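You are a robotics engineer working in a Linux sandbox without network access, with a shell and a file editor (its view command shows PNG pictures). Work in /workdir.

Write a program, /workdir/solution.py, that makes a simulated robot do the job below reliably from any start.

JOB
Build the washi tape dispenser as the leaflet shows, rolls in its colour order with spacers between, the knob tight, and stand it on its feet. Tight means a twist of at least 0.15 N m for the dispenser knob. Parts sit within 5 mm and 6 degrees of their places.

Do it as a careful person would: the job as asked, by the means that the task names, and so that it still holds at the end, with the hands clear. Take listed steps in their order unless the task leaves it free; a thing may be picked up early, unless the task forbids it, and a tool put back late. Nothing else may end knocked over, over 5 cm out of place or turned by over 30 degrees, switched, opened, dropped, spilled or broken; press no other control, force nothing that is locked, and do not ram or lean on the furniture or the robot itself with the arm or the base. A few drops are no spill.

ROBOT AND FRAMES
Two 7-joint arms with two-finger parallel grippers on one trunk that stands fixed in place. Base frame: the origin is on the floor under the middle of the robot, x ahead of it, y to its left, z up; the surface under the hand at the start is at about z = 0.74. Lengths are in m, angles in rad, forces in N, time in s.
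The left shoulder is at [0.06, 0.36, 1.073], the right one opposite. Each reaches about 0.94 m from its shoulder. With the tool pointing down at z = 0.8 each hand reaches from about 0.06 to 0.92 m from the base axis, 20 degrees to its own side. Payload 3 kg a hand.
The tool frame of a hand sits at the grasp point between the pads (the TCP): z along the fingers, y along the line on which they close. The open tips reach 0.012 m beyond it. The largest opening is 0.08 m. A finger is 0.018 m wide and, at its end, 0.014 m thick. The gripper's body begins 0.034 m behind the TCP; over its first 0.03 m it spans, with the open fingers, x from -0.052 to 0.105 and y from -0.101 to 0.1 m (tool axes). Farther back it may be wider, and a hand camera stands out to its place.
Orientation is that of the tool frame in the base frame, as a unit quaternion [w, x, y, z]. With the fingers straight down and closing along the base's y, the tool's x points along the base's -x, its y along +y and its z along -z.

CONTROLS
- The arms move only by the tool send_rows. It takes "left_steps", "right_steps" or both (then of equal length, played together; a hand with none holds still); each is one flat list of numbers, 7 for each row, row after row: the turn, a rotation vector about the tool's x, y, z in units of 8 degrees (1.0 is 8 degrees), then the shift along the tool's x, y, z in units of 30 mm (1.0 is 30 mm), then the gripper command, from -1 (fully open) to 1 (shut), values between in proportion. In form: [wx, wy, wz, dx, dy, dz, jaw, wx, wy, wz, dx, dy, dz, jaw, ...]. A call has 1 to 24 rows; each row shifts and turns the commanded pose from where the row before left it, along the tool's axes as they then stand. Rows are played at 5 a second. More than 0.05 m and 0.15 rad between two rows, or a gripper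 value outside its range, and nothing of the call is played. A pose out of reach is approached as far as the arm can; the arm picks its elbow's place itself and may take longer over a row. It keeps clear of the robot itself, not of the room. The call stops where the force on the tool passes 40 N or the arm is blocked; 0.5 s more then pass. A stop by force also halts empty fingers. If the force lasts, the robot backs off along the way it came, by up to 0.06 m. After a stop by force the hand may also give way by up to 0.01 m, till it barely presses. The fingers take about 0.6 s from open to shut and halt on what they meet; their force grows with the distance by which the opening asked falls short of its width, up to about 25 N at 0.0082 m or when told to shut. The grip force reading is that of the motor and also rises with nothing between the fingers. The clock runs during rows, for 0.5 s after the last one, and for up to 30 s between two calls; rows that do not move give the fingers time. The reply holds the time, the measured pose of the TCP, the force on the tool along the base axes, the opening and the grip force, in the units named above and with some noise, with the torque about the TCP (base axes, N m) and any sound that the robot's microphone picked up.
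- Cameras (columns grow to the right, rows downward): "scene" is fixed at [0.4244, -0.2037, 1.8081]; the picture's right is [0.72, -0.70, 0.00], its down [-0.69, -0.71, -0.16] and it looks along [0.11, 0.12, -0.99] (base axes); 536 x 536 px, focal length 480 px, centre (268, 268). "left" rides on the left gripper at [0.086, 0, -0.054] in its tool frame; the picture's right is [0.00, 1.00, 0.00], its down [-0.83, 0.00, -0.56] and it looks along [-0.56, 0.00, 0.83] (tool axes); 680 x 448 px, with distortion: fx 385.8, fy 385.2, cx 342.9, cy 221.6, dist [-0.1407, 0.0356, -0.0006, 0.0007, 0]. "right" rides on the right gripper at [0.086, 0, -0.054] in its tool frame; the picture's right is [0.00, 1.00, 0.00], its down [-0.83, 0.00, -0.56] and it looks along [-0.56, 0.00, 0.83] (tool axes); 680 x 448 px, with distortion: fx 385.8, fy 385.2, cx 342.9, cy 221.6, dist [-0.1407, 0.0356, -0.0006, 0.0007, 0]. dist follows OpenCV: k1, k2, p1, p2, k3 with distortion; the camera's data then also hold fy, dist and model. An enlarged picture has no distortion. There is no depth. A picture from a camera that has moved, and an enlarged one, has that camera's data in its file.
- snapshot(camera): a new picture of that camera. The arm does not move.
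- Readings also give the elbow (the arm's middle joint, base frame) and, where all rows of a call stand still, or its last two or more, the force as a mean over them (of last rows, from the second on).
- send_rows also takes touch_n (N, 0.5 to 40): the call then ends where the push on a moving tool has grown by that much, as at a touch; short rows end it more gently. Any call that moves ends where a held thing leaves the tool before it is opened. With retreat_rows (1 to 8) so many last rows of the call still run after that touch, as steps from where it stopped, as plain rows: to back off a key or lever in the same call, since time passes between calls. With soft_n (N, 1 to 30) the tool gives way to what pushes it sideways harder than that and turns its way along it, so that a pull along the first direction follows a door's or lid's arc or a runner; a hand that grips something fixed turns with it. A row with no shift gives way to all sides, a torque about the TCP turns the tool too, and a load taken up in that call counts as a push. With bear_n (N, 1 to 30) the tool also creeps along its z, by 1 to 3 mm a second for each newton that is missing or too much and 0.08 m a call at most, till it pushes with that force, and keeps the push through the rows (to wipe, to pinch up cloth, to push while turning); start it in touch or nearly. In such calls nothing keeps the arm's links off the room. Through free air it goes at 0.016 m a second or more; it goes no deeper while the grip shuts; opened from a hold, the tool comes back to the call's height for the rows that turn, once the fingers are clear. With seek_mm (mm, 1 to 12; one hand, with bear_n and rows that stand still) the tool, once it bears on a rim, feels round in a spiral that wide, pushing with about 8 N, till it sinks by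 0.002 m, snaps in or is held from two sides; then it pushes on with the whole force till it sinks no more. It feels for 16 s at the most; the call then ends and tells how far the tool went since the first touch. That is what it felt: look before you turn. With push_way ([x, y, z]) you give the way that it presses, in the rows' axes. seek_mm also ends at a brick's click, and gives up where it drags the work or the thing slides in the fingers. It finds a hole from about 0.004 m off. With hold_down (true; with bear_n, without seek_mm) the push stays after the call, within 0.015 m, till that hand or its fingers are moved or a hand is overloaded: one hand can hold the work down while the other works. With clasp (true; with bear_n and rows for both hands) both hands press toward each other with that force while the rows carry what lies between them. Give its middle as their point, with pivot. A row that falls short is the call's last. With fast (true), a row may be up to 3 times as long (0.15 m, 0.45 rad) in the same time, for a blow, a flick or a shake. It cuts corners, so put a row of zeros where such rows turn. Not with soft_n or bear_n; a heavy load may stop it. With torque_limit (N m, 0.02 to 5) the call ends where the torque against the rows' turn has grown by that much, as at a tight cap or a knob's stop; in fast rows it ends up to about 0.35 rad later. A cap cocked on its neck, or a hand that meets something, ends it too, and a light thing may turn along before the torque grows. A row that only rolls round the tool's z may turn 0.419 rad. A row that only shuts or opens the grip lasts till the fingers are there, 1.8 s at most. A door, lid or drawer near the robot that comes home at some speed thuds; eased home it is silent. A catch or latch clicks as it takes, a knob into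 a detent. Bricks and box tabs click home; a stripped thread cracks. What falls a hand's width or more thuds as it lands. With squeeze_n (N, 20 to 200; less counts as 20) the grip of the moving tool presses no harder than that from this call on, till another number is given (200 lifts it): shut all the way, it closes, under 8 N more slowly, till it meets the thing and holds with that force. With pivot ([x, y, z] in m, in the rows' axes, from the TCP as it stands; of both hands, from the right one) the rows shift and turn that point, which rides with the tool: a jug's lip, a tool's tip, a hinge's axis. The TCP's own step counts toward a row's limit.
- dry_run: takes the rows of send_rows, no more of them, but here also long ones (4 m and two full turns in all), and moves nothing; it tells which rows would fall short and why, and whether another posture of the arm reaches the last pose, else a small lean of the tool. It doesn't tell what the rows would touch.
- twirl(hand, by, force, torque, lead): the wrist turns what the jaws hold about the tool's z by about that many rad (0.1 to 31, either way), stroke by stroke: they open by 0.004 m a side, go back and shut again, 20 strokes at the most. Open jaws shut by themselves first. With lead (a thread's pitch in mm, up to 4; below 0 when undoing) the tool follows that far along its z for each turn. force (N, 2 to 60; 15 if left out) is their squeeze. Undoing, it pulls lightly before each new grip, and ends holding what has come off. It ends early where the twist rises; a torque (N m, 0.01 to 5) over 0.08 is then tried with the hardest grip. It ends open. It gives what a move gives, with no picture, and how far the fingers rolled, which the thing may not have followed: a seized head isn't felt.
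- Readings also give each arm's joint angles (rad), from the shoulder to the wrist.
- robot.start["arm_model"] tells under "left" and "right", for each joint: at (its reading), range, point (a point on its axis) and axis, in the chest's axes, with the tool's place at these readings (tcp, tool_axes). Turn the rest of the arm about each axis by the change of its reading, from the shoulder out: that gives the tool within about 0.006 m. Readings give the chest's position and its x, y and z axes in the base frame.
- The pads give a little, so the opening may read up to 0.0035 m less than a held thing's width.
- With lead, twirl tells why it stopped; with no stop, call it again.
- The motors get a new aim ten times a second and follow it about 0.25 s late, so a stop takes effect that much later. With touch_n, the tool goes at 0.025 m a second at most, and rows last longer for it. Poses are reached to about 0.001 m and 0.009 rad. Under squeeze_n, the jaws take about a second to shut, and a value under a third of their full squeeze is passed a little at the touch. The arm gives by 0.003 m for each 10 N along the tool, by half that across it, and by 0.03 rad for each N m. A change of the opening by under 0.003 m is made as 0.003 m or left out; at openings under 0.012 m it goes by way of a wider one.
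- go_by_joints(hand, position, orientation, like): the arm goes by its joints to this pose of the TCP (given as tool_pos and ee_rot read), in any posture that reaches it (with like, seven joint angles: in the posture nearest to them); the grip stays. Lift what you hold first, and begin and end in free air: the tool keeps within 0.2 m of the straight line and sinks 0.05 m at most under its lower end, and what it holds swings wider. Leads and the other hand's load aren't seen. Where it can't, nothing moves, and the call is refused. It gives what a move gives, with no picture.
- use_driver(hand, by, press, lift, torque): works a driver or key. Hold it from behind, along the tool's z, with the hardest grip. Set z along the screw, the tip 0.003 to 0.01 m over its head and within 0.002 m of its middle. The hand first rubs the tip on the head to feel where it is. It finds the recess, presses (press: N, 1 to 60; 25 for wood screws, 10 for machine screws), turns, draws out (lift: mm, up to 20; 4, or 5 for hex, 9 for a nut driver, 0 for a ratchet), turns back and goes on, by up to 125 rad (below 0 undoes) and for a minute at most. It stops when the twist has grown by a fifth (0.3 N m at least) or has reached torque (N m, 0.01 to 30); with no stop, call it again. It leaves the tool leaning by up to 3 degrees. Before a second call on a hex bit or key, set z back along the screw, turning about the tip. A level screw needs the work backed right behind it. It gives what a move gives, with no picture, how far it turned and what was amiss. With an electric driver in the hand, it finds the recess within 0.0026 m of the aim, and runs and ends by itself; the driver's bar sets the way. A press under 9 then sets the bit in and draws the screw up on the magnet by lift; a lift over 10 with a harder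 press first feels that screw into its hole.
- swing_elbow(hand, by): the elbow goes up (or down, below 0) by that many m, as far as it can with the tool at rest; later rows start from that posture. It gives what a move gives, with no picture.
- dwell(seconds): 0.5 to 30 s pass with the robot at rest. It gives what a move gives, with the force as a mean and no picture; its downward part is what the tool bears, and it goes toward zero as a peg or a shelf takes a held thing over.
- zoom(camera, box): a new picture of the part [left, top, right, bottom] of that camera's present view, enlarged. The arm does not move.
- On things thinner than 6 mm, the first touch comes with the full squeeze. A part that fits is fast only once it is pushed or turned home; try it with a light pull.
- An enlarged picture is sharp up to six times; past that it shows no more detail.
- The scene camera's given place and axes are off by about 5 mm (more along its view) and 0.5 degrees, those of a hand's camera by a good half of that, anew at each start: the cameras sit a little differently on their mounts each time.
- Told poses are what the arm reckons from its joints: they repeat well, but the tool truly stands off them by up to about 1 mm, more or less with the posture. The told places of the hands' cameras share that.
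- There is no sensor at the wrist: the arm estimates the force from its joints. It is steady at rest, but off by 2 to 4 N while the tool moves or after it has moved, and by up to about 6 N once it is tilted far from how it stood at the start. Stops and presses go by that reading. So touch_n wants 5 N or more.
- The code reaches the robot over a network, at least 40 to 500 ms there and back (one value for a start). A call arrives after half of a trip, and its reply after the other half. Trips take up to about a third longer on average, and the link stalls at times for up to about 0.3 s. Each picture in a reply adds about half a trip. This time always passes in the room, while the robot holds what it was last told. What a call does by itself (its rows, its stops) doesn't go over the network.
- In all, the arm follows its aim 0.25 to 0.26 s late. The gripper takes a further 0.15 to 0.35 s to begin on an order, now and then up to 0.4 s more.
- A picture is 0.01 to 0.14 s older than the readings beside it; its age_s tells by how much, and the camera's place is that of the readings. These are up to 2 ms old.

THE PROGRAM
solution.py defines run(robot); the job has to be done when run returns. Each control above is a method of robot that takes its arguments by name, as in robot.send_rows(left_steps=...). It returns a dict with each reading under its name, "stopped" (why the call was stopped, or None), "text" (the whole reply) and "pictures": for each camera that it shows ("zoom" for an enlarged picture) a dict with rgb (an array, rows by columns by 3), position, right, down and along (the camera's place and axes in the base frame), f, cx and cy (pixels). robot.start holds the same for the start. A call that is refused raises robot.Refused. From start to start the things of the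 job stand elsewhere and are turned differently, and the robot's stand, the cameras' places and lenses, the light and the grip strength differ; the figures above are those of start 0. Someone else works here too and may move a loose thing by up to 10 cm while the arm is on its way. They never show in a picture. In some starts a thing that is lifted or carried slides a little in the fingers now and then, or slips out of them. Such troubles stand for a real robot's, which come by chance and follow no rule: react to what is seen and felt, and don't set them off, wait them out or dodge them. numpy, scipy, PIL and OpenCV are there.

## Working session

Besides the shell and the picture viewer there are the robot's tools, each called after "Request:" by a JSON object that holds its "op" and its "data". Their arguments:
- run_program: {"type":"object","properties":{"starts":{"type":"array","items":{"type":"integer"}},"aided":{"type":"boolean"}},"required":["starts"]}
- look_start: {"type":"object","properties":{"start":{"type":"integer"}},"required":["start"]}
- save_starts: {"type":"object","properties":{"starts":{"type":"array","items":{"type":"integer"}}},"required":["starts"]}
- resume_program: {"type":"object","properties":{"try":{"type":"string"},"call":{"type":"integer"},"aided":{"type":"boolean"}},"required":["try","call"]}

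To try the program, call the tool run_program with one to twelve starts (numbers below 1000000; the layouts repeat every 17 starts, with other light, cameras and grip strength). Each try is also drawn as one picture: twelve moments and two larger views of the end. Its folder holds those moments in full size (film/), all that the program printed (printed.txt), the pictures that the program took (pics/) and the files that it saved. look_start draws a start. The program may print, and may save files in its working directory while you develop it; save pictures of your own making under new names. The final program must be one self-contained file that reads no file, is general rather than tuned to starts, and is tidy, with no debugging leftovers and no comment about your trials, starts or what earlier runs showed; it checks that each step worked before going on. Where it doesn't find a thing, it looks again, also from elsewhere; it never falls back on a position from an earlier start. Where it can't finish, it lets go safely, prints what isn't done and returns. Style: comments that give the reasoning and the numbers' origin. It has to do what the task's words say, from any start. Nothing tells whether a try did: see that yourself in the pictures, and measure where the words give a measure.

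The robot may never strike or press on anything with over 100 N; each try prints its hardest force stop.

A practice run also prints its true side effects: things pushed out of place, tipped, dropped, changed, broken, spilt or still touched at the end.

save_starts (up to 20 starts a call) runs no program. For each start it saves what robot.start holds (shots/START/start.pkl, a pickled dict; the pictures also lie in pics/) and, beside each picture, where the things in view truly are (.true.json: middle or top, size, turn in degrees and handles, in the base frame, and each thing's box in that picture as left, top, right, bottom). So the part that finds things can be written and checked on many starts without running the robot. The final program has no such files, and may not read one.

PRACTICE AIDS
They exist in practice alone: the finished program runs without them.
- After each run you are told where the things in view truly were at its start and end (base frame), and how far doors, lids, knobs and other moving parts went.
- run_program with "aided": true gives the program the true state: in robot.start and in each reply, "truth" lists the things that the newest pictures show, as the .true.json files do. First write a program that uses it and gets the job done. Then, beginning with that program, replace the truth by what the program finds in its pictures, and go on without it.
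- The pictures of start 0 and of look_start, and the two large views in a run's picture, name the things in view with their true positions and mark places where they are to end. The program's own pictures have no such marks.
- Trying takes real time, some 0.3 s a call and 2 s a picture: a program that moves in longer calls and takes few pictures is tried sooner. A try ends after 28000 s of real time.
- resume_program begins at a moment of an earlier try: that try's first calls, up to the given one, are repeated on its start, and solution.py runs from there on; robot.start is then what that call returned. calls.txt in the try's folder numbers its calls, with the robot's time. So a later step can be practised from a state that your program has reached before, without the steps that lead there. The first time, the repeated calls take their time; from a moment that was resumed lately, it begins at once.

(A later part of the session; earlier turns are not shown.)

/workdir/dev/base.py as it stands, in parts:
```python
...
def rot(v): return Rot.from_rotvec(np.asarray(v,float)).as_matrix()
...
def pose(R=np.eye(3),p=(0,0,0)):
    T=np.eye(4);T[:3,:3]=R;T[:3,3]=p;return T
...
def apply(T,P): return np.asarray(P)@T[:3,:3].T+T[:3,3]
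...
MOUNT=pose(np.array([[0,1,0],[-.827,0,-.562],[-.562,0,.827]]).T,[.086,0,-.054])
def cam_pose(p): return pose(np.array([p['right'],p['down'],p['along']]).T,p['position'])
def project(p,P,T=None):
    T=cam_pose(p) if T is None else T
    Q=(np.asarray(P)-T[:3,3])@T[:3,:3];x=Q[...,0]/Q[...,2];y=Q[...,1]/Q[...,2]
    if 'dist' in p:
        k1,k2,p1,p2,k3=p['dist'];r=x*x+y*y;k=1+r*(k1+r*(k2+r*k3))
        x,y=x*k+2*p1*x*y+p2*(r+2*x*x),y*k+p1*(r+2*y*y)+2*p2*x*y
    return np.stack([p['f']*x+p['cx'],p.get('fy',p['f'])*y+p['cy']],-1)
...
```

Request:
{"op": "run_program", "data": {"starts": [1], "aided": true}}

```text
start 1: the program ran to its end; ended at 174 s after 136 calls; force stops 0; side effects: none; picture: runs/003_start1/film.png
truly, at the start (base frame, m): dispenser axle middle [0.556, 0.09, 0.808], turned 51.0 degrees; pink washi roll middle [0.586, 0.367, 0.751], turned -85.0 degrees; spacer disc middle [0.529, -0.088, 0.753], turned -96.0 degrees; orange washi roll middle [0.499, 0.44, 0.751], turned -85.0 degrees; spacer disc middle [0.521, -0.167, 0.753], turned -96.0 degrees; yellow washi roll middle [0.593, 0.288, 0.751], turned -85.0 degrees; spacer disc middle [0.513, -0.247, 0.753], turned -96.0 degrees; green washi roll middle [0.514, 0.28, 0.751], turned -85.0 degrees; spacer disc middle [0.609, -0.096, 0.753], turned -96.0 degrees; blue washi roll middle [0.579, 0.447, 0.751], turned -85.0 degrees; spacer disc middle [0.601, -0.175, 0.753], turned -96.0 degrees; purple washi roll middle [0.506, 0.36, 0.751], turned -85.0 degrees; tape rail middle [0.663, 0.425, 0.809], turned -85.0 degrees; dispenser side middle [0.683, -0.179, 0.756], turned 174.0 degrees; dispenser knob middle [0.672, 0.33, 0.753], turned -85.0 degrees; grey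 tape tray middle [0.588, 0.368, 0.757], turned -85.0 degrees
truly, at the end (base frame, m): pink washi roll middle [0.586, 0.367, 0.751], turned -85.0 degrees; spacer disc middle [0.529, -0.088, 0.753], turned -96.0 degrees; spacer disc middle [0.521, -0.167, 0.753], turned -96.0 degrees; yellow washi roll middle [0.593, 0.288, 0.751], turned -85.0 degrees; spacer disc middle [0.513, -0.247, 0.753], turned -96.0 degrees; spacer disc middle [0.609, -0.096, 0.753], turned -96.0 degrees; spacer disc middle [0.601, -0.175, 0.753], turned -96.0 degrees; tape rail middle [0.663, 0.425, 0.809], turned -85.0 degrees; dispenser side middle [0.683, -0.179, 0.756], turned 174.0 degrees; dispenser knob middle [0.672, 0.33, 0.753], turned -85.0 degrees; grey tape tray middle [0.588, 0.368, 0.757], turned -85.0 degrees; green spacer tray middle [0.603, -0.176, 0.746], turned -96.0 degrees; dispenser leaflet middle [0.918, 0.152, 0.873], turned -83.0 degrees
11  0.8264]
left at [0.6091 0.3663 0.9378] err mm [0.     0.8    0.1395] deg [-0.12  0.05  0.12] F [-0.5 -4.  -1.5] M [ 0.23 -0.08  0.01] open 0.0801 q [-0.508  0.138  0.482  2.37   0.175  0.431 -0.71 ]
left at [0.6534 0.4247 0.9376] err mm [ 0.8209 -0.3    -0.0605] deg [0.   0.11 0.23] F [-2.2 -3.3 -0.5] M [ 0.14 -0.25 -0.03] open 0.0801 q [-0.379  0.319  0.281  2.023 -0.12   0.817 -0.024]
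left at [0.6524 0.425  0.9375] err mm [-0.1791  0.     -0.1605] deg [0. 0. 0.] F [-1.1 -3.6 -1.1] M [ 0.24 -0.15 -0.01] open 0.0801 q [-0.38   0.316  0.283  2.028 -0.12   0.813 -0.028]
mount [ 0.0868 -0.0001 -0.0549] [-0.5625  0.      0.8268]
left at [0.6523 0.4251 0.9385] err mm [-0.1     0.1     0.8395] deg [0. 0. 0.] F [-1.3 -3.4 -0.8] M [ 0.23 -0.17 -0.07] open 0.0801 q [-0.38   0.314  0.283  2.028 -0.119  0.815 -0.028]
left at [0.6588 0.4152 0.9369] err mm [-0.6359 -0.0076 -0.7605] deg [-0.19 -0.13  0.05] F [-0.5 -2.9  0. ] M [ 0.27 -0.11  0.03] open 0.0801 q [-0.195  0.319  0.106  2.011 -0.042  0.812  1.159]
left at [0.6597 0.4145 0.9379] err mm [ 0.2641 -0.7076  0.2395] deg [-0.19 -0.13 -0.2 ] F [-0.8 -2.8 -0.4] M [ 0.22 -0.12 -0.03] open 0.0801 q [-0.195  0.319  0.108  2.005 -0.044  0.815  1.155]
mount [ 0.0863  0.0004 -0.0548] [-0.5628 -0.0001  0.8267]
left at [0.6597 0.4145 0.938 ] err mm [0.  0.  0.1] deg [0. 0. 0.] F [-0.9 -2.7 -0.4] M [ 0.22 -0.12 -0.03] open 0.0801 q [-0.195  0.319  0.108  2.005 -0.044  0.815  1.155]
left at [0.6595 0.4353 0.9386] err mm [0.0641 0.5076 0.7   ] deg [ 0.39  0.15 -0.37] F [ 0.9 -2.7  0.3] M [ 0.18 -0.08  0.  ] open 0.0801 q [-0.546  0.358  0.445  1.99  -0.213  0.84  -1.21 ]
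left at [0.6598 0.435  0.9372] err mm [ 0.3641  0.2076 -0.4605] deg [-0.15  0.38  0.36] F [-0.9 -1.8 -0.3] M [ 0.1  -0.21  0.05] open 0.0801 q [-0.548  0.361  0.445  1.986 -0.204  0.843 -1.204]
mount [ 0.0863 -0.0007 -0.0549] [-0.5625  0.0002  0.8267]
left at [0.6597 0.435  0.9372] err mm [-0.1  0.   0. ] deg [0. 0. 0.] F [-0.9 -2.  -0.4] M [ 0.11 -0.21  0.05] open 0.0801 q [-0.548  0.361  0.445  1.986 -0.204  0.843 -1.204]
left at [0.6221 0.425  0.9374] err mm [-0.3252  0.      0.2   ] deg [-0.2  -0.41 -0.16] F [ 0.8 -2.6 -1. ] M [0.05 0.03 0.17] open 0.0801 q [-0.428  0.157  0.314  2.447  0.087  0.106 -0.215]
left at [0.6223 0.4249 0.9254] err mm [-0.1252 -0.1    -0.955 ] deg [0.09 0.04 0.14] F [-0.5 -0.8 -0.8] M [-0.21 -0.18  0.16] open 0.0801 q [-0.391  0.185  0.272  2.443  0.04   0.089 -0.171]
mount [ 0.0861 -0.0001 -0.0553] [-0.5608  0.0001  0.828 ]
```

```bash
cd /workdir; cat runs/*_start1/printed.txt | cut -c1-230 | head -70
```

```text
right at [ 0.6571 -0.0406  1.1237] err mm [0. 0. 0.] deg [0. 0. 0.] F [0. 0. 0.] M [-0.02  0.    0.  ] open 0.0801 q [ 0.435  0.391  0.072  1.4   -0.028  1.351  0.503]
right at [ 0.6996 -0.1787  1.123 ] err mm [-0.2634  0.3    -0.7   ] deg [0.23 0.11 0.23] F [ 1.   1.5 -0.2] M [-0.22  0.13  0.02] open 0.0801 q [0.271 0.346 0.005 1.47  0.002 1.328 0.271]
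right at [ 0.7008 -0.1803  0.8469] err mm [ 0.9366 -1.3     0.6283] deg [-0.23 -0.23 -0.34] F [-0.1  0.1  1.5] M [ 0.02 -0.05  0.02] open 0.0801 q [ 0.269  0.639  0.005  1.752 -0.01   0.75   0.286]
dict_keys(['stopped', 'text', 'taken', 'truth', 'pictures']) taken
mount [ 0.0868  0.0011 -0.0549] [-0.5616  0.0003  0.8274]
right at [ 0.7002 -0.1806  0.9203] err mm [-0.6 -0.3  0.3] deg [0. 0. 0.] F [ 3.1 -2.8 -0.5] M [ 0.24  0.35 -0.04] open 0.0801 q [ 0.267  0.515  0.007  1.745 -0.01   0.88   0.286]
right at [ 0.6894 -0.1629  0.9201] err mm [0.6324 0.2536 0.1   ] deg [-0.1   0.35  0.05] F [ 2.1 -2.2  2.4] M [0.15 0.27 0.02] open 0.0801 q [ 0.105  0.515  0.223  1.759 -0.141  0.89  -0.833]
right at [ 0.6886 -0.1631  0.8459] err mm [-0.1676  0.0536 -0.3717] deg [ 0.13 -0.19 -0.11] F [1.2 0.  0.5] M [-0.16  0.16 -0.09] open 0.0801 q [ 0.119  0.632  0.202  1.784 -0.175  0.74  -0.808]
mount [ 0.0852  0.0012 -0.0549] [-0.5621 -0.0004  0.8271]
right at [ 0.6886 -0.1629  0.9197] err mm [ 0.   0.2 -0.3] deg [0. 0. 0.] F [ 1.4 -2.2  0.1] M [ 0.13  0.15 -0.12] open 0.0801 q [ 0.101  0.508  0.227  1.775 -0.141  0.871 -0.827]
right at [ 0.6888 -0.1954  0.9205] err mm [ 0.0324 -0.5536  0.5   ] deg [-0.09  0.07 -0.05] F [ 2.3 -0.2  0.3] M [-0.05  0.21 -0.02] open 0.0801 q [ 0.422  0.482 -0.183  1.806  0.108  0.864  1.41 ]
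right at [ 0.6887 -0.1949  0.8465] err mm [-0.0676 -0.0536  0.2283] deg [ 0.06 -0.32  0.36] F [2.3 0.2 2.5] M [-0.17  0.29 -0.01] open 0.0801 q [ 0.408  0.606 -0.162  1.824  0.136  0.717  1.389]
mount [ 0.0876  0.0003 -0.0545] [-0.5638 -0.0016  0.826 ]
right at [ 0.6885 -0.1949  0.9192] err mm [-0.2  0.  -0.8] deg [0. 0. 0.] F [ 2.1 -1.  -1. ] M [-0.02  0.29  0.  ] open 0.0801 q [ 0.422  0.48  -0.182  1.815  0.108  0.85   1.407]
right at [ 0.7329 -0.1788  0.9202] err mm [0.4482 0.2    0.2   ] deg [ 0.23  0.15 -0.04] F [-1.2 -1.   0.3] M [-0.02 -0.18 -0.08] open 0.0801 q [0.199 0.92  0.065 1.004 0.045 1.593 0.241]
right at [ 0.7323 -0.1791  0.8336] err mm [-0.1518 -0.1     0.2187] deg [-0.13 -0.1  -0.09] F [ 0.3 -1.   1.9] M [-0.07 -0.01 -0.04] open 0.0801 q [0.202 1.019 0.059 1.049 0.04  1.445 0.234]
mount [ 0.0869  0.0013 -0.0542] [-0.5616  0.0004  0.8275]
right at [ 0.7321 -0.1794  0.9202] err mm [-0.2 -0.3  0.2] deg [0. 0. 0.] F [-1.9 -0.8 -2.1] M [-0.02 -0.01 -0.07] open 0.0801 q [0.201 0.913 0.063 1.018 0.042 1.583 0.244]
right at [ 0.6832 -0.1855  0.9207] err mm [0.2    0.5753 0.7   ] deg [-0.13 -0.28  0.29] F [2.7 0.7 1.1] M [-0.2   0.29 -0.08] open 0.0801 q [-0.183  0.489  0.445  1.883  0.073  0.754 -1.417]
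right at [ 0.6826 -0.1864  0.8466] err mm [-0.4    -0.3247 -0.9603] deg [0.11 0.32 0.04] F [ 0.1 -1.7  1. ] M [ 0.11  0.03 -0.12] open 0.0801 q [-0.159  0.625  0.414  1.883  0.04   0.634 -1.422]
mount [ 0.0848  0.0006 -0.0543] [-0.5622 -0.0006  0.827 ]
right at [ 0.6826 -0.1866  0.9201] err mm [ 0.  -0.2  0.1] deg [-0.    0.02 -0.16] F [-0.8 -0.6  0.1] M [ 0.03 -0.14 -0.06] open 0.0801 q [-0.19   0.49   0.45   1.88   0.075  0.766 -1.415]
right at [ 0.5472 -0.0873  0.9203] err mm [1.3366 0.7    0.3   ] deg [ 0.   -0.23 -0.34] F [ 1.7 -1.7  1.6] M [ 0.12  0.1  -0.02] open 0.0801 q [ 0.332  0.241  0.182  2.183 -0.068  0.719  0.564]
right at [ 0.5455 -0.0881  0.8431] err mm [-0.3634 -0.1    -0.1717] deg [-0.11  0.57 -0.11] F [-0.9 -1.   0.2] M [ 0.11 -0.05 -0.01] open 0.0801 q [ 0.347  0.398  0.159  2.19  -0.112  0.567  0.59 ]
mount [ 0.0873  0.0016 -0.0544] [-0.5642 -0.0015  0.8256]
right at [ 0.5446 -0.0887  0.9202] err mm [-0.9 -0.6  0.2] deg [-0.11 -0.11  0.  ] F [-0.2  0.8 -1.1] M [-0.18 -0.07  0.06] open 0.0801 q [ 0.328  0.237  0.183  2.187 -0.063  0.731  0.557]
right at [ 0.5347 -0.071   0.9201] err mm [-0.0676  1.1536  0.1   ] deg [ 0.04 -0.25  0.46] F [ 2.9 -1.7 -1. ] M [ 0.09  0.27 -0.02] open 0.0801 q [ 0.209  0.243  0.339  2.194 -0.124  0.716 -0.597]
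right at [ 0.5346 -0.072   0.8432] err mm [-0.1676  0.1536 -0.0717] deg [ 0.19  0.13 -0.11] F [ 0.6 -0.5  2.2] M [-0.01  0.07 -0.06] open 0.0801 q [ 0.243  0.407  0.291  2.199 -0.208  0.562 -0.532]
mount [ 0.0852  0.001  -0.0546] [-0.562  -0.0006  0.8271]
right at [ 0.5345 -0.0722  0.9193] err mm [-0.1 -0.2 -0.7] deg [ 0.07 -0.09 -0.  ] F [ 0.3 -1.1  0.8] M [0.08 0.12 0.04] open 0.0801 q [ 0.202  0.244  0.344  2.194 -0.117  0.721 -0.593]
right at [ 0.5341 -0.1043  0.9198] err mm [-0.6676 -0.4536 -0.2   ] deg [-0.16 -0.03 -0.05] F [ 1.8 -0.7  1. ] M [ 0.08  0.38 -0.06] open 0.0801 q [ 0.431  0.19   0.063  2.253 -0.021  0.698  1.733]
right at [ 0.5353 -0.1037  0.8431] err mm [ 0.5324  0.1464 -0.1717] deg [-0.07 -0.09  0.2 ] F [ 2.  -1.2  1.4] M [ 0.14  0.15 -0.06] open 0.0801 q [ 0.438  0.356  0.054  2.258 -0.04   0.527  1.742]
mount [ 0.0876 -0.0003 -0.0545] [-0.5627 -0.0009  0.8267]
right at [ 0.5346 -0.1042  0.9197] err mm [-0.7 -0.5 -0.3] deg [0. 0. 0.] F [ 1.  -1.3  0.5] M [-0.01  0.23 -0.04] open 0.0801 q [ 0.435  0.19   0.061  2.251 -0.021  0.7    1.728]
right at [ 0.5788 -0.0888  0.9196] err mm [ 0.3482 -0.8    -0.4   ] deg [0.   0.49 0.  ] F [ 0.6 -0.9  3.4] M [-0.1   0.   -0.12] open 0.0801 q [0.236 0.497 0.225 1.747 0.065 1.262 0.424]
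right at [ 0.5796 -0.087   0.8308] err mm [1.1482 1.     0.4187] deg [ 0.2  -0.1  -0.16] F [ 0.6 -0.8  0. ] M [-0.06 -0.01 -0.05] open 0.0801 q [0.253 0.641 0.209 1.77  0.047 1.087 0.417]
mount [ 0.0869  0.0012 -0.0542] [-0.5623 -0.0005  0.8269]
right at [ 0.5794 -0.0878  0.92  ] err mm [-0.2 -0.8  0. ] deg [-0.02 -0.11 -0.11] F [ 1.6 -2.   1.4] M [-0.04  0.13 -0.21] open 0.0801 q [0.239 0.49  0.222 1.758 0.068 1.246 0.426]
right at [ 0.5209 -0.0743  0.9198] err mm [-0.5858  0.6851 -0.2   ] deg [-0.2  -0.14 -0.27] F [ 3.2 -2.4  1.9] M [ 0.33  0.3  -0.14] open 0.0801 q [ 0.634  0.227  0.002  2.196 -0.487  0.822  2.039]
right at [ 0.5216 -0.075   0.8439] err mm [ 0.1142 -0.0149  0.3048] deg [ 0.17 -0.02  0.33] F [ 1.3 -1.   0.7] M [ 0.12  0.09 -0.05] open 0.0801 q [ 0.766  0.386 -0.152  2.204 -0.492  0.646  2.073]
mount [ 0.0873  0.0001 -0.0549] [-0.5623  0.0003  0.8269]
right at [ 0.5216 -0.0747  0.9333] err mm [ 0.      0.3    -0.3605] deg [0. 0. 0.] F [ 3.1 -2.  -0.1] M [ 0.18  0.35 -0.1 ] open 0.0801 q [ 0.763  0.201 -0.133  2.199 -0.438  0.829  1.986]
right at [0.546  0.0899 0.9335] err mm [ 0.4209 -0.1    -0.1605] deg [ 0.    0.   -0.11] F [ 1.  -2.   0.6] M [0.13 0.01 0.03] open 0.0801 q [ 0.602  0.496  0.164  1.747 -0.099  0.908  0.81 ]
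right at [0.546  0.0899 0.9335] err mm [ 0.4209 -0.1    -0.1605] deg [0. 0. 0.] F [ 1.3 -2.3  0.4] M [0.14 0.05 0.04] open 0.0801 q [ 0.602  0.496  0.164  1.747 -0.099  0.908  0.81 ]
mount [ 0.0867  0.0016 -0.0547] [-0.5627 -0.0014  0.8266]
right at [0.546  0.0899 0.9335] err mm [ 0.      0.     -0.1605] deg [0. 0. 0.] F [ 1.2 -2.3  0.4] M [0.13 0.04 0.04] open 0.0801 q [ 0.602  0.496  0.164  1.747 -0.099  0.908  0.81 ]
right at [0.5516 0.0803 0.9344] err mm [-0.8359  0.0924  0.7395] deg [-0.04  0.25  0.21] F [-0.4 -0.2 -1.2] M [-0.1  -0.07  0.06] open 0.0801 q [ 0.41   0.513  0.363  1.749 -0.218  0.922 -0.361]
right at [0.5529 0.0803 0.9336] err mm [ 0.4641  0.0924 -0.0605] deg [-0.04  0.25  0.05] F [-1.4  0.3 -1. ] M [-0.19 -0.17  0.12] open 0.0801 q [ 0.41   0.517  0.363  1.747 -0.218  0.922 -0.358]
mount [ 0.0853  0.001  -0.0545] [-0.5626 -0.0018  0.8267]
right at [0.5528 0.0803 0.9337] err mm [-0.1     0.      0.0395] deg [0. 0. 0.] F [-1.4  0.4 -1. ] M [-0.21 -0.17  0.11] open 0.0801 q [ 0.41   0.517  0.363  1.747 -0.218  0.922 -0.358]
right at [0.5528 0.0996 0.9334] err mm [ 0.3641 -0.1924 -0.2605] deg [-0.07 -0.09 -0.21] F [1.7 0.  0.4] M [-0.06  0.17 -0.1 ] open 0.0801 q [ 0.787  0.524 -0.04   1.695  0.023  0.923  1.962]
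right at [0.5528 0.0996 0.9336] err mm [ 0.3641 -0.1924 -0.0605] deg [-0.04 -0.25 -0.05] F [ 1.9 -0.1  1. ] M [-0.03  0.19 -0.1 ] open 0.0801 q [ 0.785  0.524 -0.04   1.695  0.023  0.923  1.958]
mount [ 0.0877 -0.     -0.0545] [-0.562  -0.0005  0.8271]
right at [0.5527 0.0996 0.9335] err mm [-0.1  0.  -0.1] deg [0. 0. 0.] F [1.9 0.  1. ] M [-0.04  0.2  -0.11] open 0.0801 q [ 0.785  0.524 -0.04   1.695  0.023  0.923  1.958]
right at [0.5714 0.0992 0.9335] err mm [-0.1293  0.2342 -0.1   ] deg [0.28 0.16 0.16] F [ 0.3 -2.7  0.7] M [ 0.15  0.   -0.11] open 0.0801 q [ 0.553  0.874  0.262  1.075 -0.108  1.587  0.253]
right at [0.571  0.0993 0.9319] err mm [-0.5293  0.3342 -0.3006] deg [ 0.03 -0.39  0.  ] F [-0.8 -2.3  0.1] M [ 0.13 -0.11  0.03] open 0.0801 q [ 0.557  0.871  0.258  1.086 -0.112  1.578  0.26 ]
mount [ 0.0861  0.0017 -0.055 ] [-0.5612 -0.0009  0.8277]
right at [0.5711 0.0993 0.932 ] err mm [0.1 0.  0.1] deg [0. 0. 0.] F [-0.9 -2.3  0.1] M [ 0.15 -0.12  0.01] open 0.0801 q [ 0.557  0.871  0.258  1.086 -0.112  1.578  0.26 ]
right at [0.5207 0.07   0.9322] err mm [-0.1612  0.2874  0.3   ] deg [-0.24  0.2  -0.25] F [-0.4  1.4  0.4] M [-0.15  0.07 -0.08] open 0.0801 q [ 0.625  0.312  0.098  2.187 -0.475  0.246  0.63 ]
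right at [0.521  0.0691 0.9225] err mm [ 0.1388 -0.6126  0.145 ] deg [0.13 0.16 0.31] F [1.  0.8 1.3] M [-0.07  0.17  0.03] open 0.0801 q [ 0.628  0.332  0.087  2.192 -0.49   0.211  0.637]
mount [ 0.086   0.0014 -0.0544] [-0.5628 -0.001   0.8266]
right at [ 0.4988 -0.3495  1.0012] err mm [-1.2  0.5  1.2] deg [ 0.34 -0.34 -0.34] F [ 2.   0.1 -1. ] M [-0.04  0.17 -0.03] open 0.0801 q [ 0.115 -0.236 -0.093  2.525 -0.021  0.845  0.044]
left at [0.4427 0.489  1.0384] err mm [0.  0.2 0. ] deg [0. 0. 0.] F [-0.1 -0.9 -0.3] M [-0.04  0.04  0.01] open 0.0801 q [-0.353 -0.4    0.026  2.578  0.012  0.963 -0.337]
left at [0.5305 0.2791 1.0381] err mm [-0.3634 -0.9    -0.3   ] deg [ 0.23  0.   -0.11] F [-0.7 -0.6  0.8] M [-0.01  0.06 -0.03] open 0.0801 q [-0.157 -0.178  0.319  2.351  0.065  0.962  0.12 ]
left at [0.5314 0.2795 0.8412] err mm [ 0.5366 -0.5    -0.0717] deg [-0.23 -0.11 -0.11] F [ 0.5 -1.4  0.5] M [0.04 0.   0.  ] open 0.0801 q [-0.133  0.243  0.281  2.471 -0.15   0.438  0.276]
mount [ 0.0868 -0.0005 -0.0551] [-0.562   0.0002  0.8271]
left at [0.5308 0.2797 0.9199] err mm [-0.6  0.2 -0.1] deg [-0.    0.    0.11] F [ 1.3 -1.  -1.4] M [-0.03  0.07  0.03] open 0.0801 q [-0.157  0.037  0.325  2.468 -0.016  0.635  0.178]
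left at [0.5203 0.2953 0.9203] err mm [ 0.5324 -0.5464  0.3   ] deg [0.   0.   0.21] F [ 0.3 -2.8  0.4] M [ 0.29 -0.11 -0.05] open 0.0801 q [-0.141  0.005  0.281  2.506 -0.002  0.63   1.367]
left at [0.5193 0.2959 0.8408] err mm [-0.4676  0.0536 -0.4717] deg [0.   0.   0.05] F [-0.4 -2.5 -0.7] M [ 0.09  0.05 -0.01] open 0.0801 q [-0.124  0.211  0.243  2.519 -0.122  0.421  1.449]
mount [ 0.0865  0.0002 -0.055 ] [-0.5613 -0.0004  0.8276]
```

```bash
cd /workdir; cat > dev/sheet.py <<'E'
import cv2,numpy as np
def sheet(ims,name,cols=3,w=520):
    h=int(w*448/680)
    out=[]
    for m in ims:
        s=min(w/m.shape[1],h/m.shape[0]);t=cv2.resize(m,None,fx=s,fy=s,interpolation=cv2.INTER_AREA)
        c=np.zeros((h,w,3),np.uint8);c[:t.shape[0],:t.shape[1]]=t[:h,:w];out.append(c)
    while len(out)%cols: out.append(np.zeros((h,w,3),np.uint8))
    cv2.imwrite('/workdir/view/'+name+'.png',np.vstack([np.hstack(out[i:i+cols]) for i in range(0,len(out),cols)])[...,::-1])
E
python3 - <<'E'
import sys; sys.path.insert(0,'/workdir/dev')
from base import *; from sheet import *
log=pickle.load(open('/workdir/runs/003_start1/log.pkl','rb'))
print([(i,l[0]) for i,l in enumerate(log)])
sheet([log[i][3]['rgb'] for i in [0,1,11,20,21,29,31,41,47]],'a')
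E
```

```text
[(0, 'side'), (1, 'side_z'), (2, 'side'), (3, 'side_z'), (4, 'side'), (5, 'side_z'), (6, 'side'), (7, 'side_z'), (8, 'side'), (9, 'side_z'), (10, 'spacer'), (11, 'spacer_z'), (12, 'spacer'), (13, 'spacer_z'), (14, 'spacer'), (15, 'spacer_z'), (16, 'spacer'), (17, 'spacer_z'), (18, 'spacer'), (19, 'spacer_z'), (20, 'axle'), (21, 'axle_z'), (22, 'axle'), (23, 'axle_z'), (24, 'axle'), (25, 'axle_z'), (26, 'axle'), (27, 'axle_z'), (28, 'axle'), (29, 'axle_z'), (30, 'roll'), (31, 'roll_z'), (32, 'roll'), (33, 'roll_z'), (34, 'roll'), (35, 'roll_z'), (36, 'roll'), (37, 'roll_z'), (38, 'roll'), (39, 'roll_z'), (40, 'knob'), (41, 'knob_z'), (42, 'knob'), (43, 'knob_z'), (44, 'knob'), (45, 'knob_z'), (46, 'rail'), (47, 'rail_z'), (48, 'rail'), (49, 'rail_z'), (50, 'rail'), (51, 'rail_z'), (52, 'rail'), (53, 'rail_z')]
```

View /workdir/view/a.png

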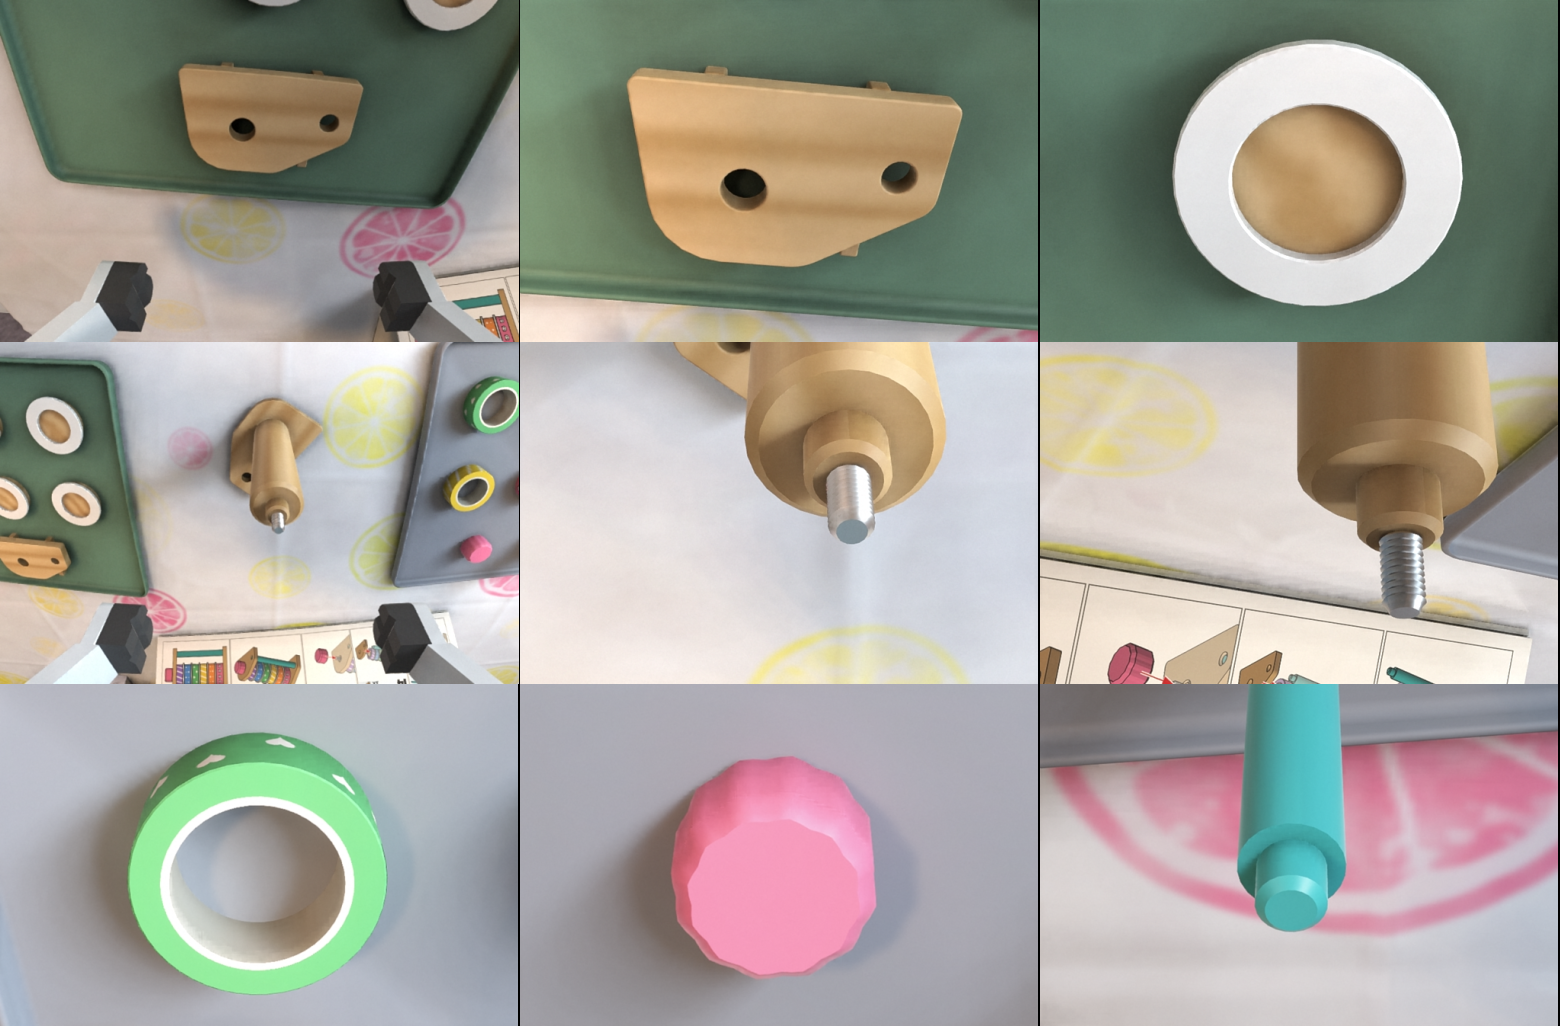

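```bash
cd /workdir/dev; cat > fit.py <<'E'
from base import *
from scipy.optimize import least_squares
def fimg(p,s=0.8):
    if 'img' not in p: p['img']=cv2.GaussianBlur(p['rgb'].astype(np.float32),(0,0),s)
    return p['img']
def circle(r,z,n=72,c=(0,0)):
    a=np.arange(n)*2*np.pi/n;N=np.stack([np.cos(a),np.sin(a),0*a],1)
    return N*r+[c[0],c[1],z],np.stack([-N[:,1],N[:,0],0*a],1),N
def rim(r,z0,z1,eye,inner=False,n=72,c=(0,0)):
    P,Tn,N=circle(r,z1,n,c)
    if inner:N=-N
    face=((eye-P)*N).sum(1)>0
    P[face,2]=z0
    return P,Tn
def edges(p,Tc,P,Tn,w):
    """w in metres"""
    u=project(p,P,Tc);t=project(p,P+1e-4*Tn,Tc)-u;t/=np.linalg.norm(t,axis=1)[:,None];n=np.stack([-t[:,1],t[:,0]],1)
    d=np.linalg.norm(P-Tc[:3,3],axis=1).mean();W=max(2.5,w/d*p['f'])
    s=np.arange(-W-1,W+1.01,.5);im=fimg(p);prof=0
    for k in(-1.5,0,1.5):
        X=(u[:,None]+s[None,:,None]*n[:,None]+k*t[:,None]).astype(np.float32)
        prof=prof+cv2.remap(im,X[...,0],X[...,1],cv2.INTER_CUBIC)/3
    g=np.linalg.norm(prof[:,2:]-prof[:,:-2],axis=2);s=s[1:-1]
    i=g[:,1:-1].argmax(1)+1;k=np.arange(len(P));a,b,c=g[k,i-1],g[k,i],g[k,i+1]
    off=s[i]+.5*np.clip(.5*(a-c)/np.minimum(a-2*b+c,-1e-6),-1,1)
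    H,Wd=im.shape[:2]
    ok=(b>3)&(b>=a)&(b>=c)&(u[:,0]>W)&(u[:,0]<Wd-W)&(u[:,1]>W)&(u[:,1]<H-W)
    return u+off[:,None]*n,n,ok,d/p['f']
def fit(x,model,ws,prior=None,verbose=True):
    """model(x,xref)-> list of (pic,Tcam,P,Tn)"""
    x=np.array(x,float)
    for w in ws:
        x0=x.copy();E=[edges(p,Tc,P,Tn,w) for p,Tc,P,Tn in model(x,x0)]
        def res(x,split=False):
            r=[((project(p,P,Tc)-e)*n).sum(1)[ok]*sc*1e3 for (p,Tc,P,Tn),(e,n,ok,sc) in zip(model(x,x0),E)]
            if split:return r
            return np.concatenate(r+([prior(x)] if prior else []))
        x=least_squares(res,x,loss='cauchy',f_scale=max(.08,w*1e3/5),max_nfev=15).x
    if verbose: print('rms',np.array([np.median(abs(r)) if len(r) else -1 for r in res(x,True)]).round(3))
    return x
def draw(p,Tc,P,im=None,col=(255,0,0)):
    im=p['rgb'].copy() if im is None else im
    for u in project(p,P,Tc): cv2.circle(im,tuple(int(round(v*16)) for v in u),16,col,-1,cv2.LINE_AA,4)
    return im
E
cat > m1.py <<'E'
from fit import *; from sheet import *
log=pickle.load(open('/workdir/runs/003_start1/log.pkl','rb'))
def cam(l,c,mode):
    T=cam_pose(l[3])
    if mode: T=T.copy();T[:3,3]=apply(l[2],MOUNT[:3,3])
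    return T@pose(rot(c[3:6]*1e-3),c[:3]*1e-3)
for mode in (0,1):
  for tag,c0 in (('spacer',[529,-88,755,25,15]),('roll',[514,280,759,21.5,16.3])):
    V=[l for l in log if l[0]==tag+'_z']
    def model(x,x0):
        out=[]
        for l in V:
            Tc=cam(l,x,mode);C=x[6:9]*1e-3;eye=cam(l,x0,mode)[:3,3]-x0[6:9]*1e-3
            if tag=='spacer': parts=[rim(x[9]*1e-3,-.003,0,eye),rim(x[10]*1e-3,-.003,0,eye,True)]
            else: parts=[rim(x[9]*1e-3,-.015,0,eye),circle(x[10]*1e-3,0)[:2]]
            out+=[(l[3],Tc,P+C,Tn) for P,Tn in parts]
        return out
    x=np.r_[np.zeros(6),c0]
    x=fit(x,model,[.005,.005,.003,.002,.001,.001],lambda x:np.r_[x[:3]/30,x[3:6]/50])
    print(mode,tag,x)
    # per view free
    for l in V:
        def m2(y,y0):
            Tc=cam(l,x,mode);eye=Tc[:3,3]-y0*1e-3
            if tag=='spacer': parts=[rim(x[9]*1e-3,-.003,0,eye),rim(x[10]*1e-3,-.003,0,eye,True)]
            else: parts=[rim(x[9]*1e-3,-.015,0,eye),circle(x[10]*1e-3,0)[:2]]
            return [(l[3],Tc,P+y*1e-3,Tn) for P,Tn in parts]
        print('   ',fit(x[6:9],m2,[.001,.0005],verbose=True)-x[6:9])
E
python3 m1.py
```

```text
rms [0.063 0.088 0.084 0.099 0.052 0.094 0.248 0.18  0.046 0.066]
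0 spacer [  0.392   -0.2417 -19.0859  -5.6969  -3.3355   5.7246 528.4858 -84.9574 755.1131  28.5457  17.2882]
rms [0.034 0.072]
    [-0.0401  0.0066 -0.0542]
rms [0.048 0.078]
    [-0.0286 -0.0846  0.2421]
rms [0.026 0.082]
    [ 0.1066 -0.0491 -0.1086]
rms [0.048 0.16 ]
    [-0.0965 -0.2778  0.0954]
rms [0.032 0.063]
    [ 0.0229 -0.1364 -0.1684]
rms [0.286 0.203 0.21  0.195 0.273 0.198 0.181 0.172 0.11  0.096]
0 roll [ -6.8592  -7.2462  35.0668 -11.1712  59.2353 -18.3629 514.0565 278.9452 758.7258  12.1484  12.0906]
rms [0.116 0.078]
    [ 0.0767 -0.2459 -0.1727]
rms [0.101 0.117]
    [-0.2    -0.4205  0.8901]
rms [0.074 0.086]
    [-0.1558  1.0627  1.623 ]
rms [0.1   0.113]
    [0.0011 0.149  0.1498]
rms [0.086 0.051]
    [-0.2803 -0.0639  0.1338]
rms [0.201 0.174 0.126 0.11  0.068 0.109 0.105 0.135 0.103 0.156]
1 spacer [ -6.6822  -1.3779  -8.1697  -3.5167  46.4522 -50.4386 529.0917 -86.3976 754.3968  26.8023  16.2786]
rms [0.051 0.044]
    [ 0.2493 -0.152  -0.1691]
rms [0.053 0.05 ]
    [-0.1638  0.0541 -0.0468]
rms [0.047 0.064]
    [ 0.1548 -0.018  -0.2036]
rms [0.074 0.158]
    [-0.1036 -0.0214  0.0052]
rms [0.117 0.11 ]
    [-0.1013 -0.1582 -0.2176]
rms [0.168 0.179 0.146 0.146 0.337 0.167 0.173 0.166 0.112 0.083]
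1 roll [ -2.7529  -9.8006  55.4159  -7.4837  23.5241   3.0195 514.42   278.9095 756.7293  10.083   10.0599]
rms [0.089 0.087]
    [ 0.1455 -0.0748  0.0258]
rms [0.077 0.101]
    [0.0976 0.1107 0.1333]
rms [0.118 0.095]
    [-0.0498  0.6088  0.8898]
rms [0.089 0.103]
    [-0.0834  0.124   0.2434]
rms [0.066 0.068]
    [-0.3295 -0.0178  0.186 ]
```

```bash
cd /workdir/dev; cat > m2.py <<'E'
from fit import *; from sheet import *
log=pickle.load(open('/workdir/runs/003_start1/log.pkl','rb'))
def cam(l,c,mode):
    T=cam_pose(l[3])
    if mode: T=T.copy();T[:3,3]=apply(l[2],MOUNT[:3,3])
    return T@pose(rot(c[3:6]*1e-3),c[:3]*1e-3)
def parts(tag,r,eye):
    if tag=='spacer': p=[rim(r[0]*1e-3,-.003,0,eye),rim(r[1]*1e-3,-.003,0,eye,True)]
    else: p=[rim(r[0]*1e-3,-.015,0,eye),circle(r[1]*1e-3,0)[:2]]
    return np.vstack([q[0] for q in p]),np.vstack([q[1] for q in p])
def coarse(p,Tc,P,Tn,W):
    im=fimg(p);sg=max(1,W/20);im=cv2.GaussianBlur(im,(0,0),sg)
    gx,gy=cv2.Sobel(im,-1,1,0),cv2.Sobel(im,-1,0,1)
    u=project(p,P,Tc);t=project(p,P+1e-4*Tn,Tc)-u;t/=np.linalg.norm(t,axis=1)[:,None];n=np.stack([-t[:,1],t[:,0]],1)
    s=np.linspace(-W,W,41);S=np.stack(np.meshgrid(s,s),-1).reshape(-1,1,2);X=(u[None]+S).astype(np.float32)
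    g=cv2.remap(gx,X[...,0],X[...,1],1)*n[None,:,:1]+cv2.remap(gy,X[...,0],X[...,1],1)*n[None,:,1:]
    return S[np.sqrt(np.linalg.norm(g,axis=2)).sum(1).argmax(),0]
SP=[[529,-88],[521,-167],[513,-247],[609,-96],[601,-175]];RO=[[586,367],[499,440],[593,288],[514,280],[579,447],[506,360]]
out={}
for side,tag,C0,z,r0 in(('right','spacer',SP,755,[25,15.2]),('left','roll',RO,759,[21.5,16.5])):
  obs=[]
  for l in log:
    if l[1]!=side: continue
    p=l[3];Tc=cam_pose(p)
    for k,c in enumerate(C0):
        C=np.r_[c,z]*1e-3;P,Tn=parts(tag,r0,Tc[:3,3]-C);u=project(p,P+C);q=apply(inv(Tc),C)
        if q[2]<.05 or abs(q[0]/q[2])>1 or u.min()<5 or u[:,0].max()>675 or u[:,1].max()>(440 if 'dist' not in p else 330): continue
        sh=coarse(p,Tc,P+C,Tn,.008/q[2]*p['f'])
        C1=C+Tc[:3,:2]@sh*q[2]/p['f']
        y=fit(C1*1e3,lambda y,y0:[(p,Tc,P+y*1e-3,Tn)],[.001,.001,.0007],verbose=False)
        e,n,ok,sc=edges(p,Tc,P+y*1e-3,Tn,.0007)
        if ok.mean()>.6: obs.append((l,k,e,n,ok,sc,Tc[:3,3]-C))
  print(len(obs))
  for mode in (0,1):
    def res(x,split=False):
        r=[]
        for l,k,e,n,ok,sc,eye in obs:
            P,Tn=parts(tag,x[6:8],eye);C=np.r_[x[9+2*k:11+2*k],x[8]]*1e-3
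            r.append(((project(l[3],P+C,cam(l,x,mode))-e)*n).sum(1)[ok]*sc*1e3)
        return r if split else np.concatenate(r)
    x=least_squares(res,np.r_[np.zeros(6),r0,z,np.ravel(C0)],loss='soft_l1',f_scale=.15).x
    print(side,mode,'cam',x[:6],'r',x[6:8],'z',x[8],'\n',x[9:]-np.ravel(C0),'\n',np.array([np.median(abs(r)) for r in res(x,True)]).round(2), np.median(abs(res(x))))
    out[side,mode]=x
pickle.dump(out,open('cal1.pkl','wb'))
E
time python3 m2.py
```

```text
29
right 0 cam [ 0.242  -2.8412  3.5826 -3.1493 -2.2148  3.4698] r [24.7603 15.2226] z 755.0521306267275 
 [-0.5279  2.8745 -0.6924  2.1838 -0.6093  2.4768 -0.9948  2.7778 -0.9777  1.99  ] 
 [0.1  0.12 0.21 0.28 0.18 0.13 0.21 0.12 0.23 0.16 0.16 0.11 0.15 0.11 0.11 0.13 0.11 0.09 0.11 0.16 0.11 0.1  0.1  0.21 0.22 0.07 0.19 0.21 0.23] 0.14696849983286128
right 1 cam [ 0.3126 -3.1815  3.5435 -4.8141 -2.1882  3.6158] r [24.7285 15.2162] z 754.65569613472 
 [ 0.2103  1.5976  0.1404  0.9211  0.1089  0.9918 -0.3971  1.5106 -0.1832  0.554 ] 
 [0.35 0.18 0.2  0.31 0.18 0.1  0.28 0.18 0.06 0.2  0.21 0.16 0.15 0.12 0.12 0.08 0.15 0.13 0.16 0.2  0.19 0.11 0.11 0.19 0.21 0.11 0.18 0.2  0.32] 0.1657493968126971
29
left 0 cam [-0.0554 -1.3507 -0.7762 -4.0112  0.3043 -4.3151] r [21.8091 16.3973] z 760.4526732747186 
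 [ 0.202  -0.6623  0.7448 -1.2057  0.4385 -1.5195 -0.2283 -0.5349  0.0583 -1.1345  0.5334 -1.0597] 
 [0.17 0.14 0.1  0.08 0.11 0.12 0.18 0.12 0.15 0.13 0.06 0.09 0.08 0.18 0.27 0.29 0.14 0.25 0.1  0.08 1.68 0.1  0.22 0.1  0.17 1.35 0.33 0.15 0.95] 0.14185876953940874
left 1 cam [-0.4048 -1.6669 -0.9578 -4.9434  0.8322 -3.5287] r [21.8029 16.4035] z 759.5504849244559 
 [ 0.7753 -0.5622  1.5088 -1.2912  0.9659 -1.5395  0.2274 -0.5017  0.6528 -1.0687  1.0266 -0.984 ] 
 [0.14 0.09 0.08 0.13 0.09 0.13 0.2  0.06 0.1  0.09 0.09 0.06 0.12 0.09 0.21 0.21 0.1  0.19 0.1  0.08 1.54 0.09 0.26 0.07 0.18 1.35 0.3  0.15 0.95] 0.1262047217297371
real	0m5.133s
user	0m7.798s
sys	0m0.396s
```

```bash
cd /workdir/dev; cat > m3.py <<'E'
from fit import *; from sheet import *
log=pickle.load(open('/workdir/runs/003_start1/log.pkl','rb'));cal=pickle.load(open('cal1.pkl','rb'))
def cam(l):
    c=cal[l[1],1];T=cam_pose(l[3]);T[:3,3]=apply(l[2],MOUNT[:3,3])
    return T@pose(rot(c[3:6]*1e-3),c[:3]*1e-3)
def ortho(l,C,ex,ey,w,h,res):
    X,Y=np.meshgrid(np.arange(-w,w,res),np.arange(h,-h,-res));P=C+X[...,None]*ex+Y[...,None]*ey
    u=project(l[3],P,cam(l)).astype(np.float32);return cv2.remap(l[3]['rgb'],u[...,0],u[...,1],cv2.INTER_CUBIC)
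def grid(im,res,step=.005):
    H,W=im.shape[:2];k=step/res
    for i in range(-40,41):
        x=int(round(W/2+i*k));y=int(round(H/2+i*k));c=(255,0,0) if i==0 else (0,0,255) if i%2==0 else (0,160,255)
        if 0<=x<W: im[::3,x]=c
        if 0<=y<H: im[y,::3]=c
    return im
if __name__=='__main__':
    a=np.radians(174);ey=np.array([-np.cos(a),-np.sin(a),0]);ex=np.array([ey[1],-ey[0],0])
    im=grid(ortho(log[7],np.array([.683,-.178,.7607]),ex,ey,.05,.035,.0001),.0001)
    cv2.imwrite('../view/a.png',im[...,::-1])
    # triangulate stud top
    A=[];b=[]
    for i,u in((21,(332*680/520,189*680/520)),(29,(366*680/520,273*680/520))):
        p=log[i][3];T=cam(log[i]);d=T[:3,:3]@[(u[0]-p['cx'])/p['f'],(u[1]-p['cy'])/p['f'],1];d/=np.linalg.norm(d);M=np.eye(3)-np.outer(d,d);A.append(M);b.append(M@T[:3,3])
    print(np.linalg.lstsq(np.vstack(A),np.concatenate(b))[0])
E
python3 m3.py
```

```text
[0.5438 0.0973 0.8756]
```

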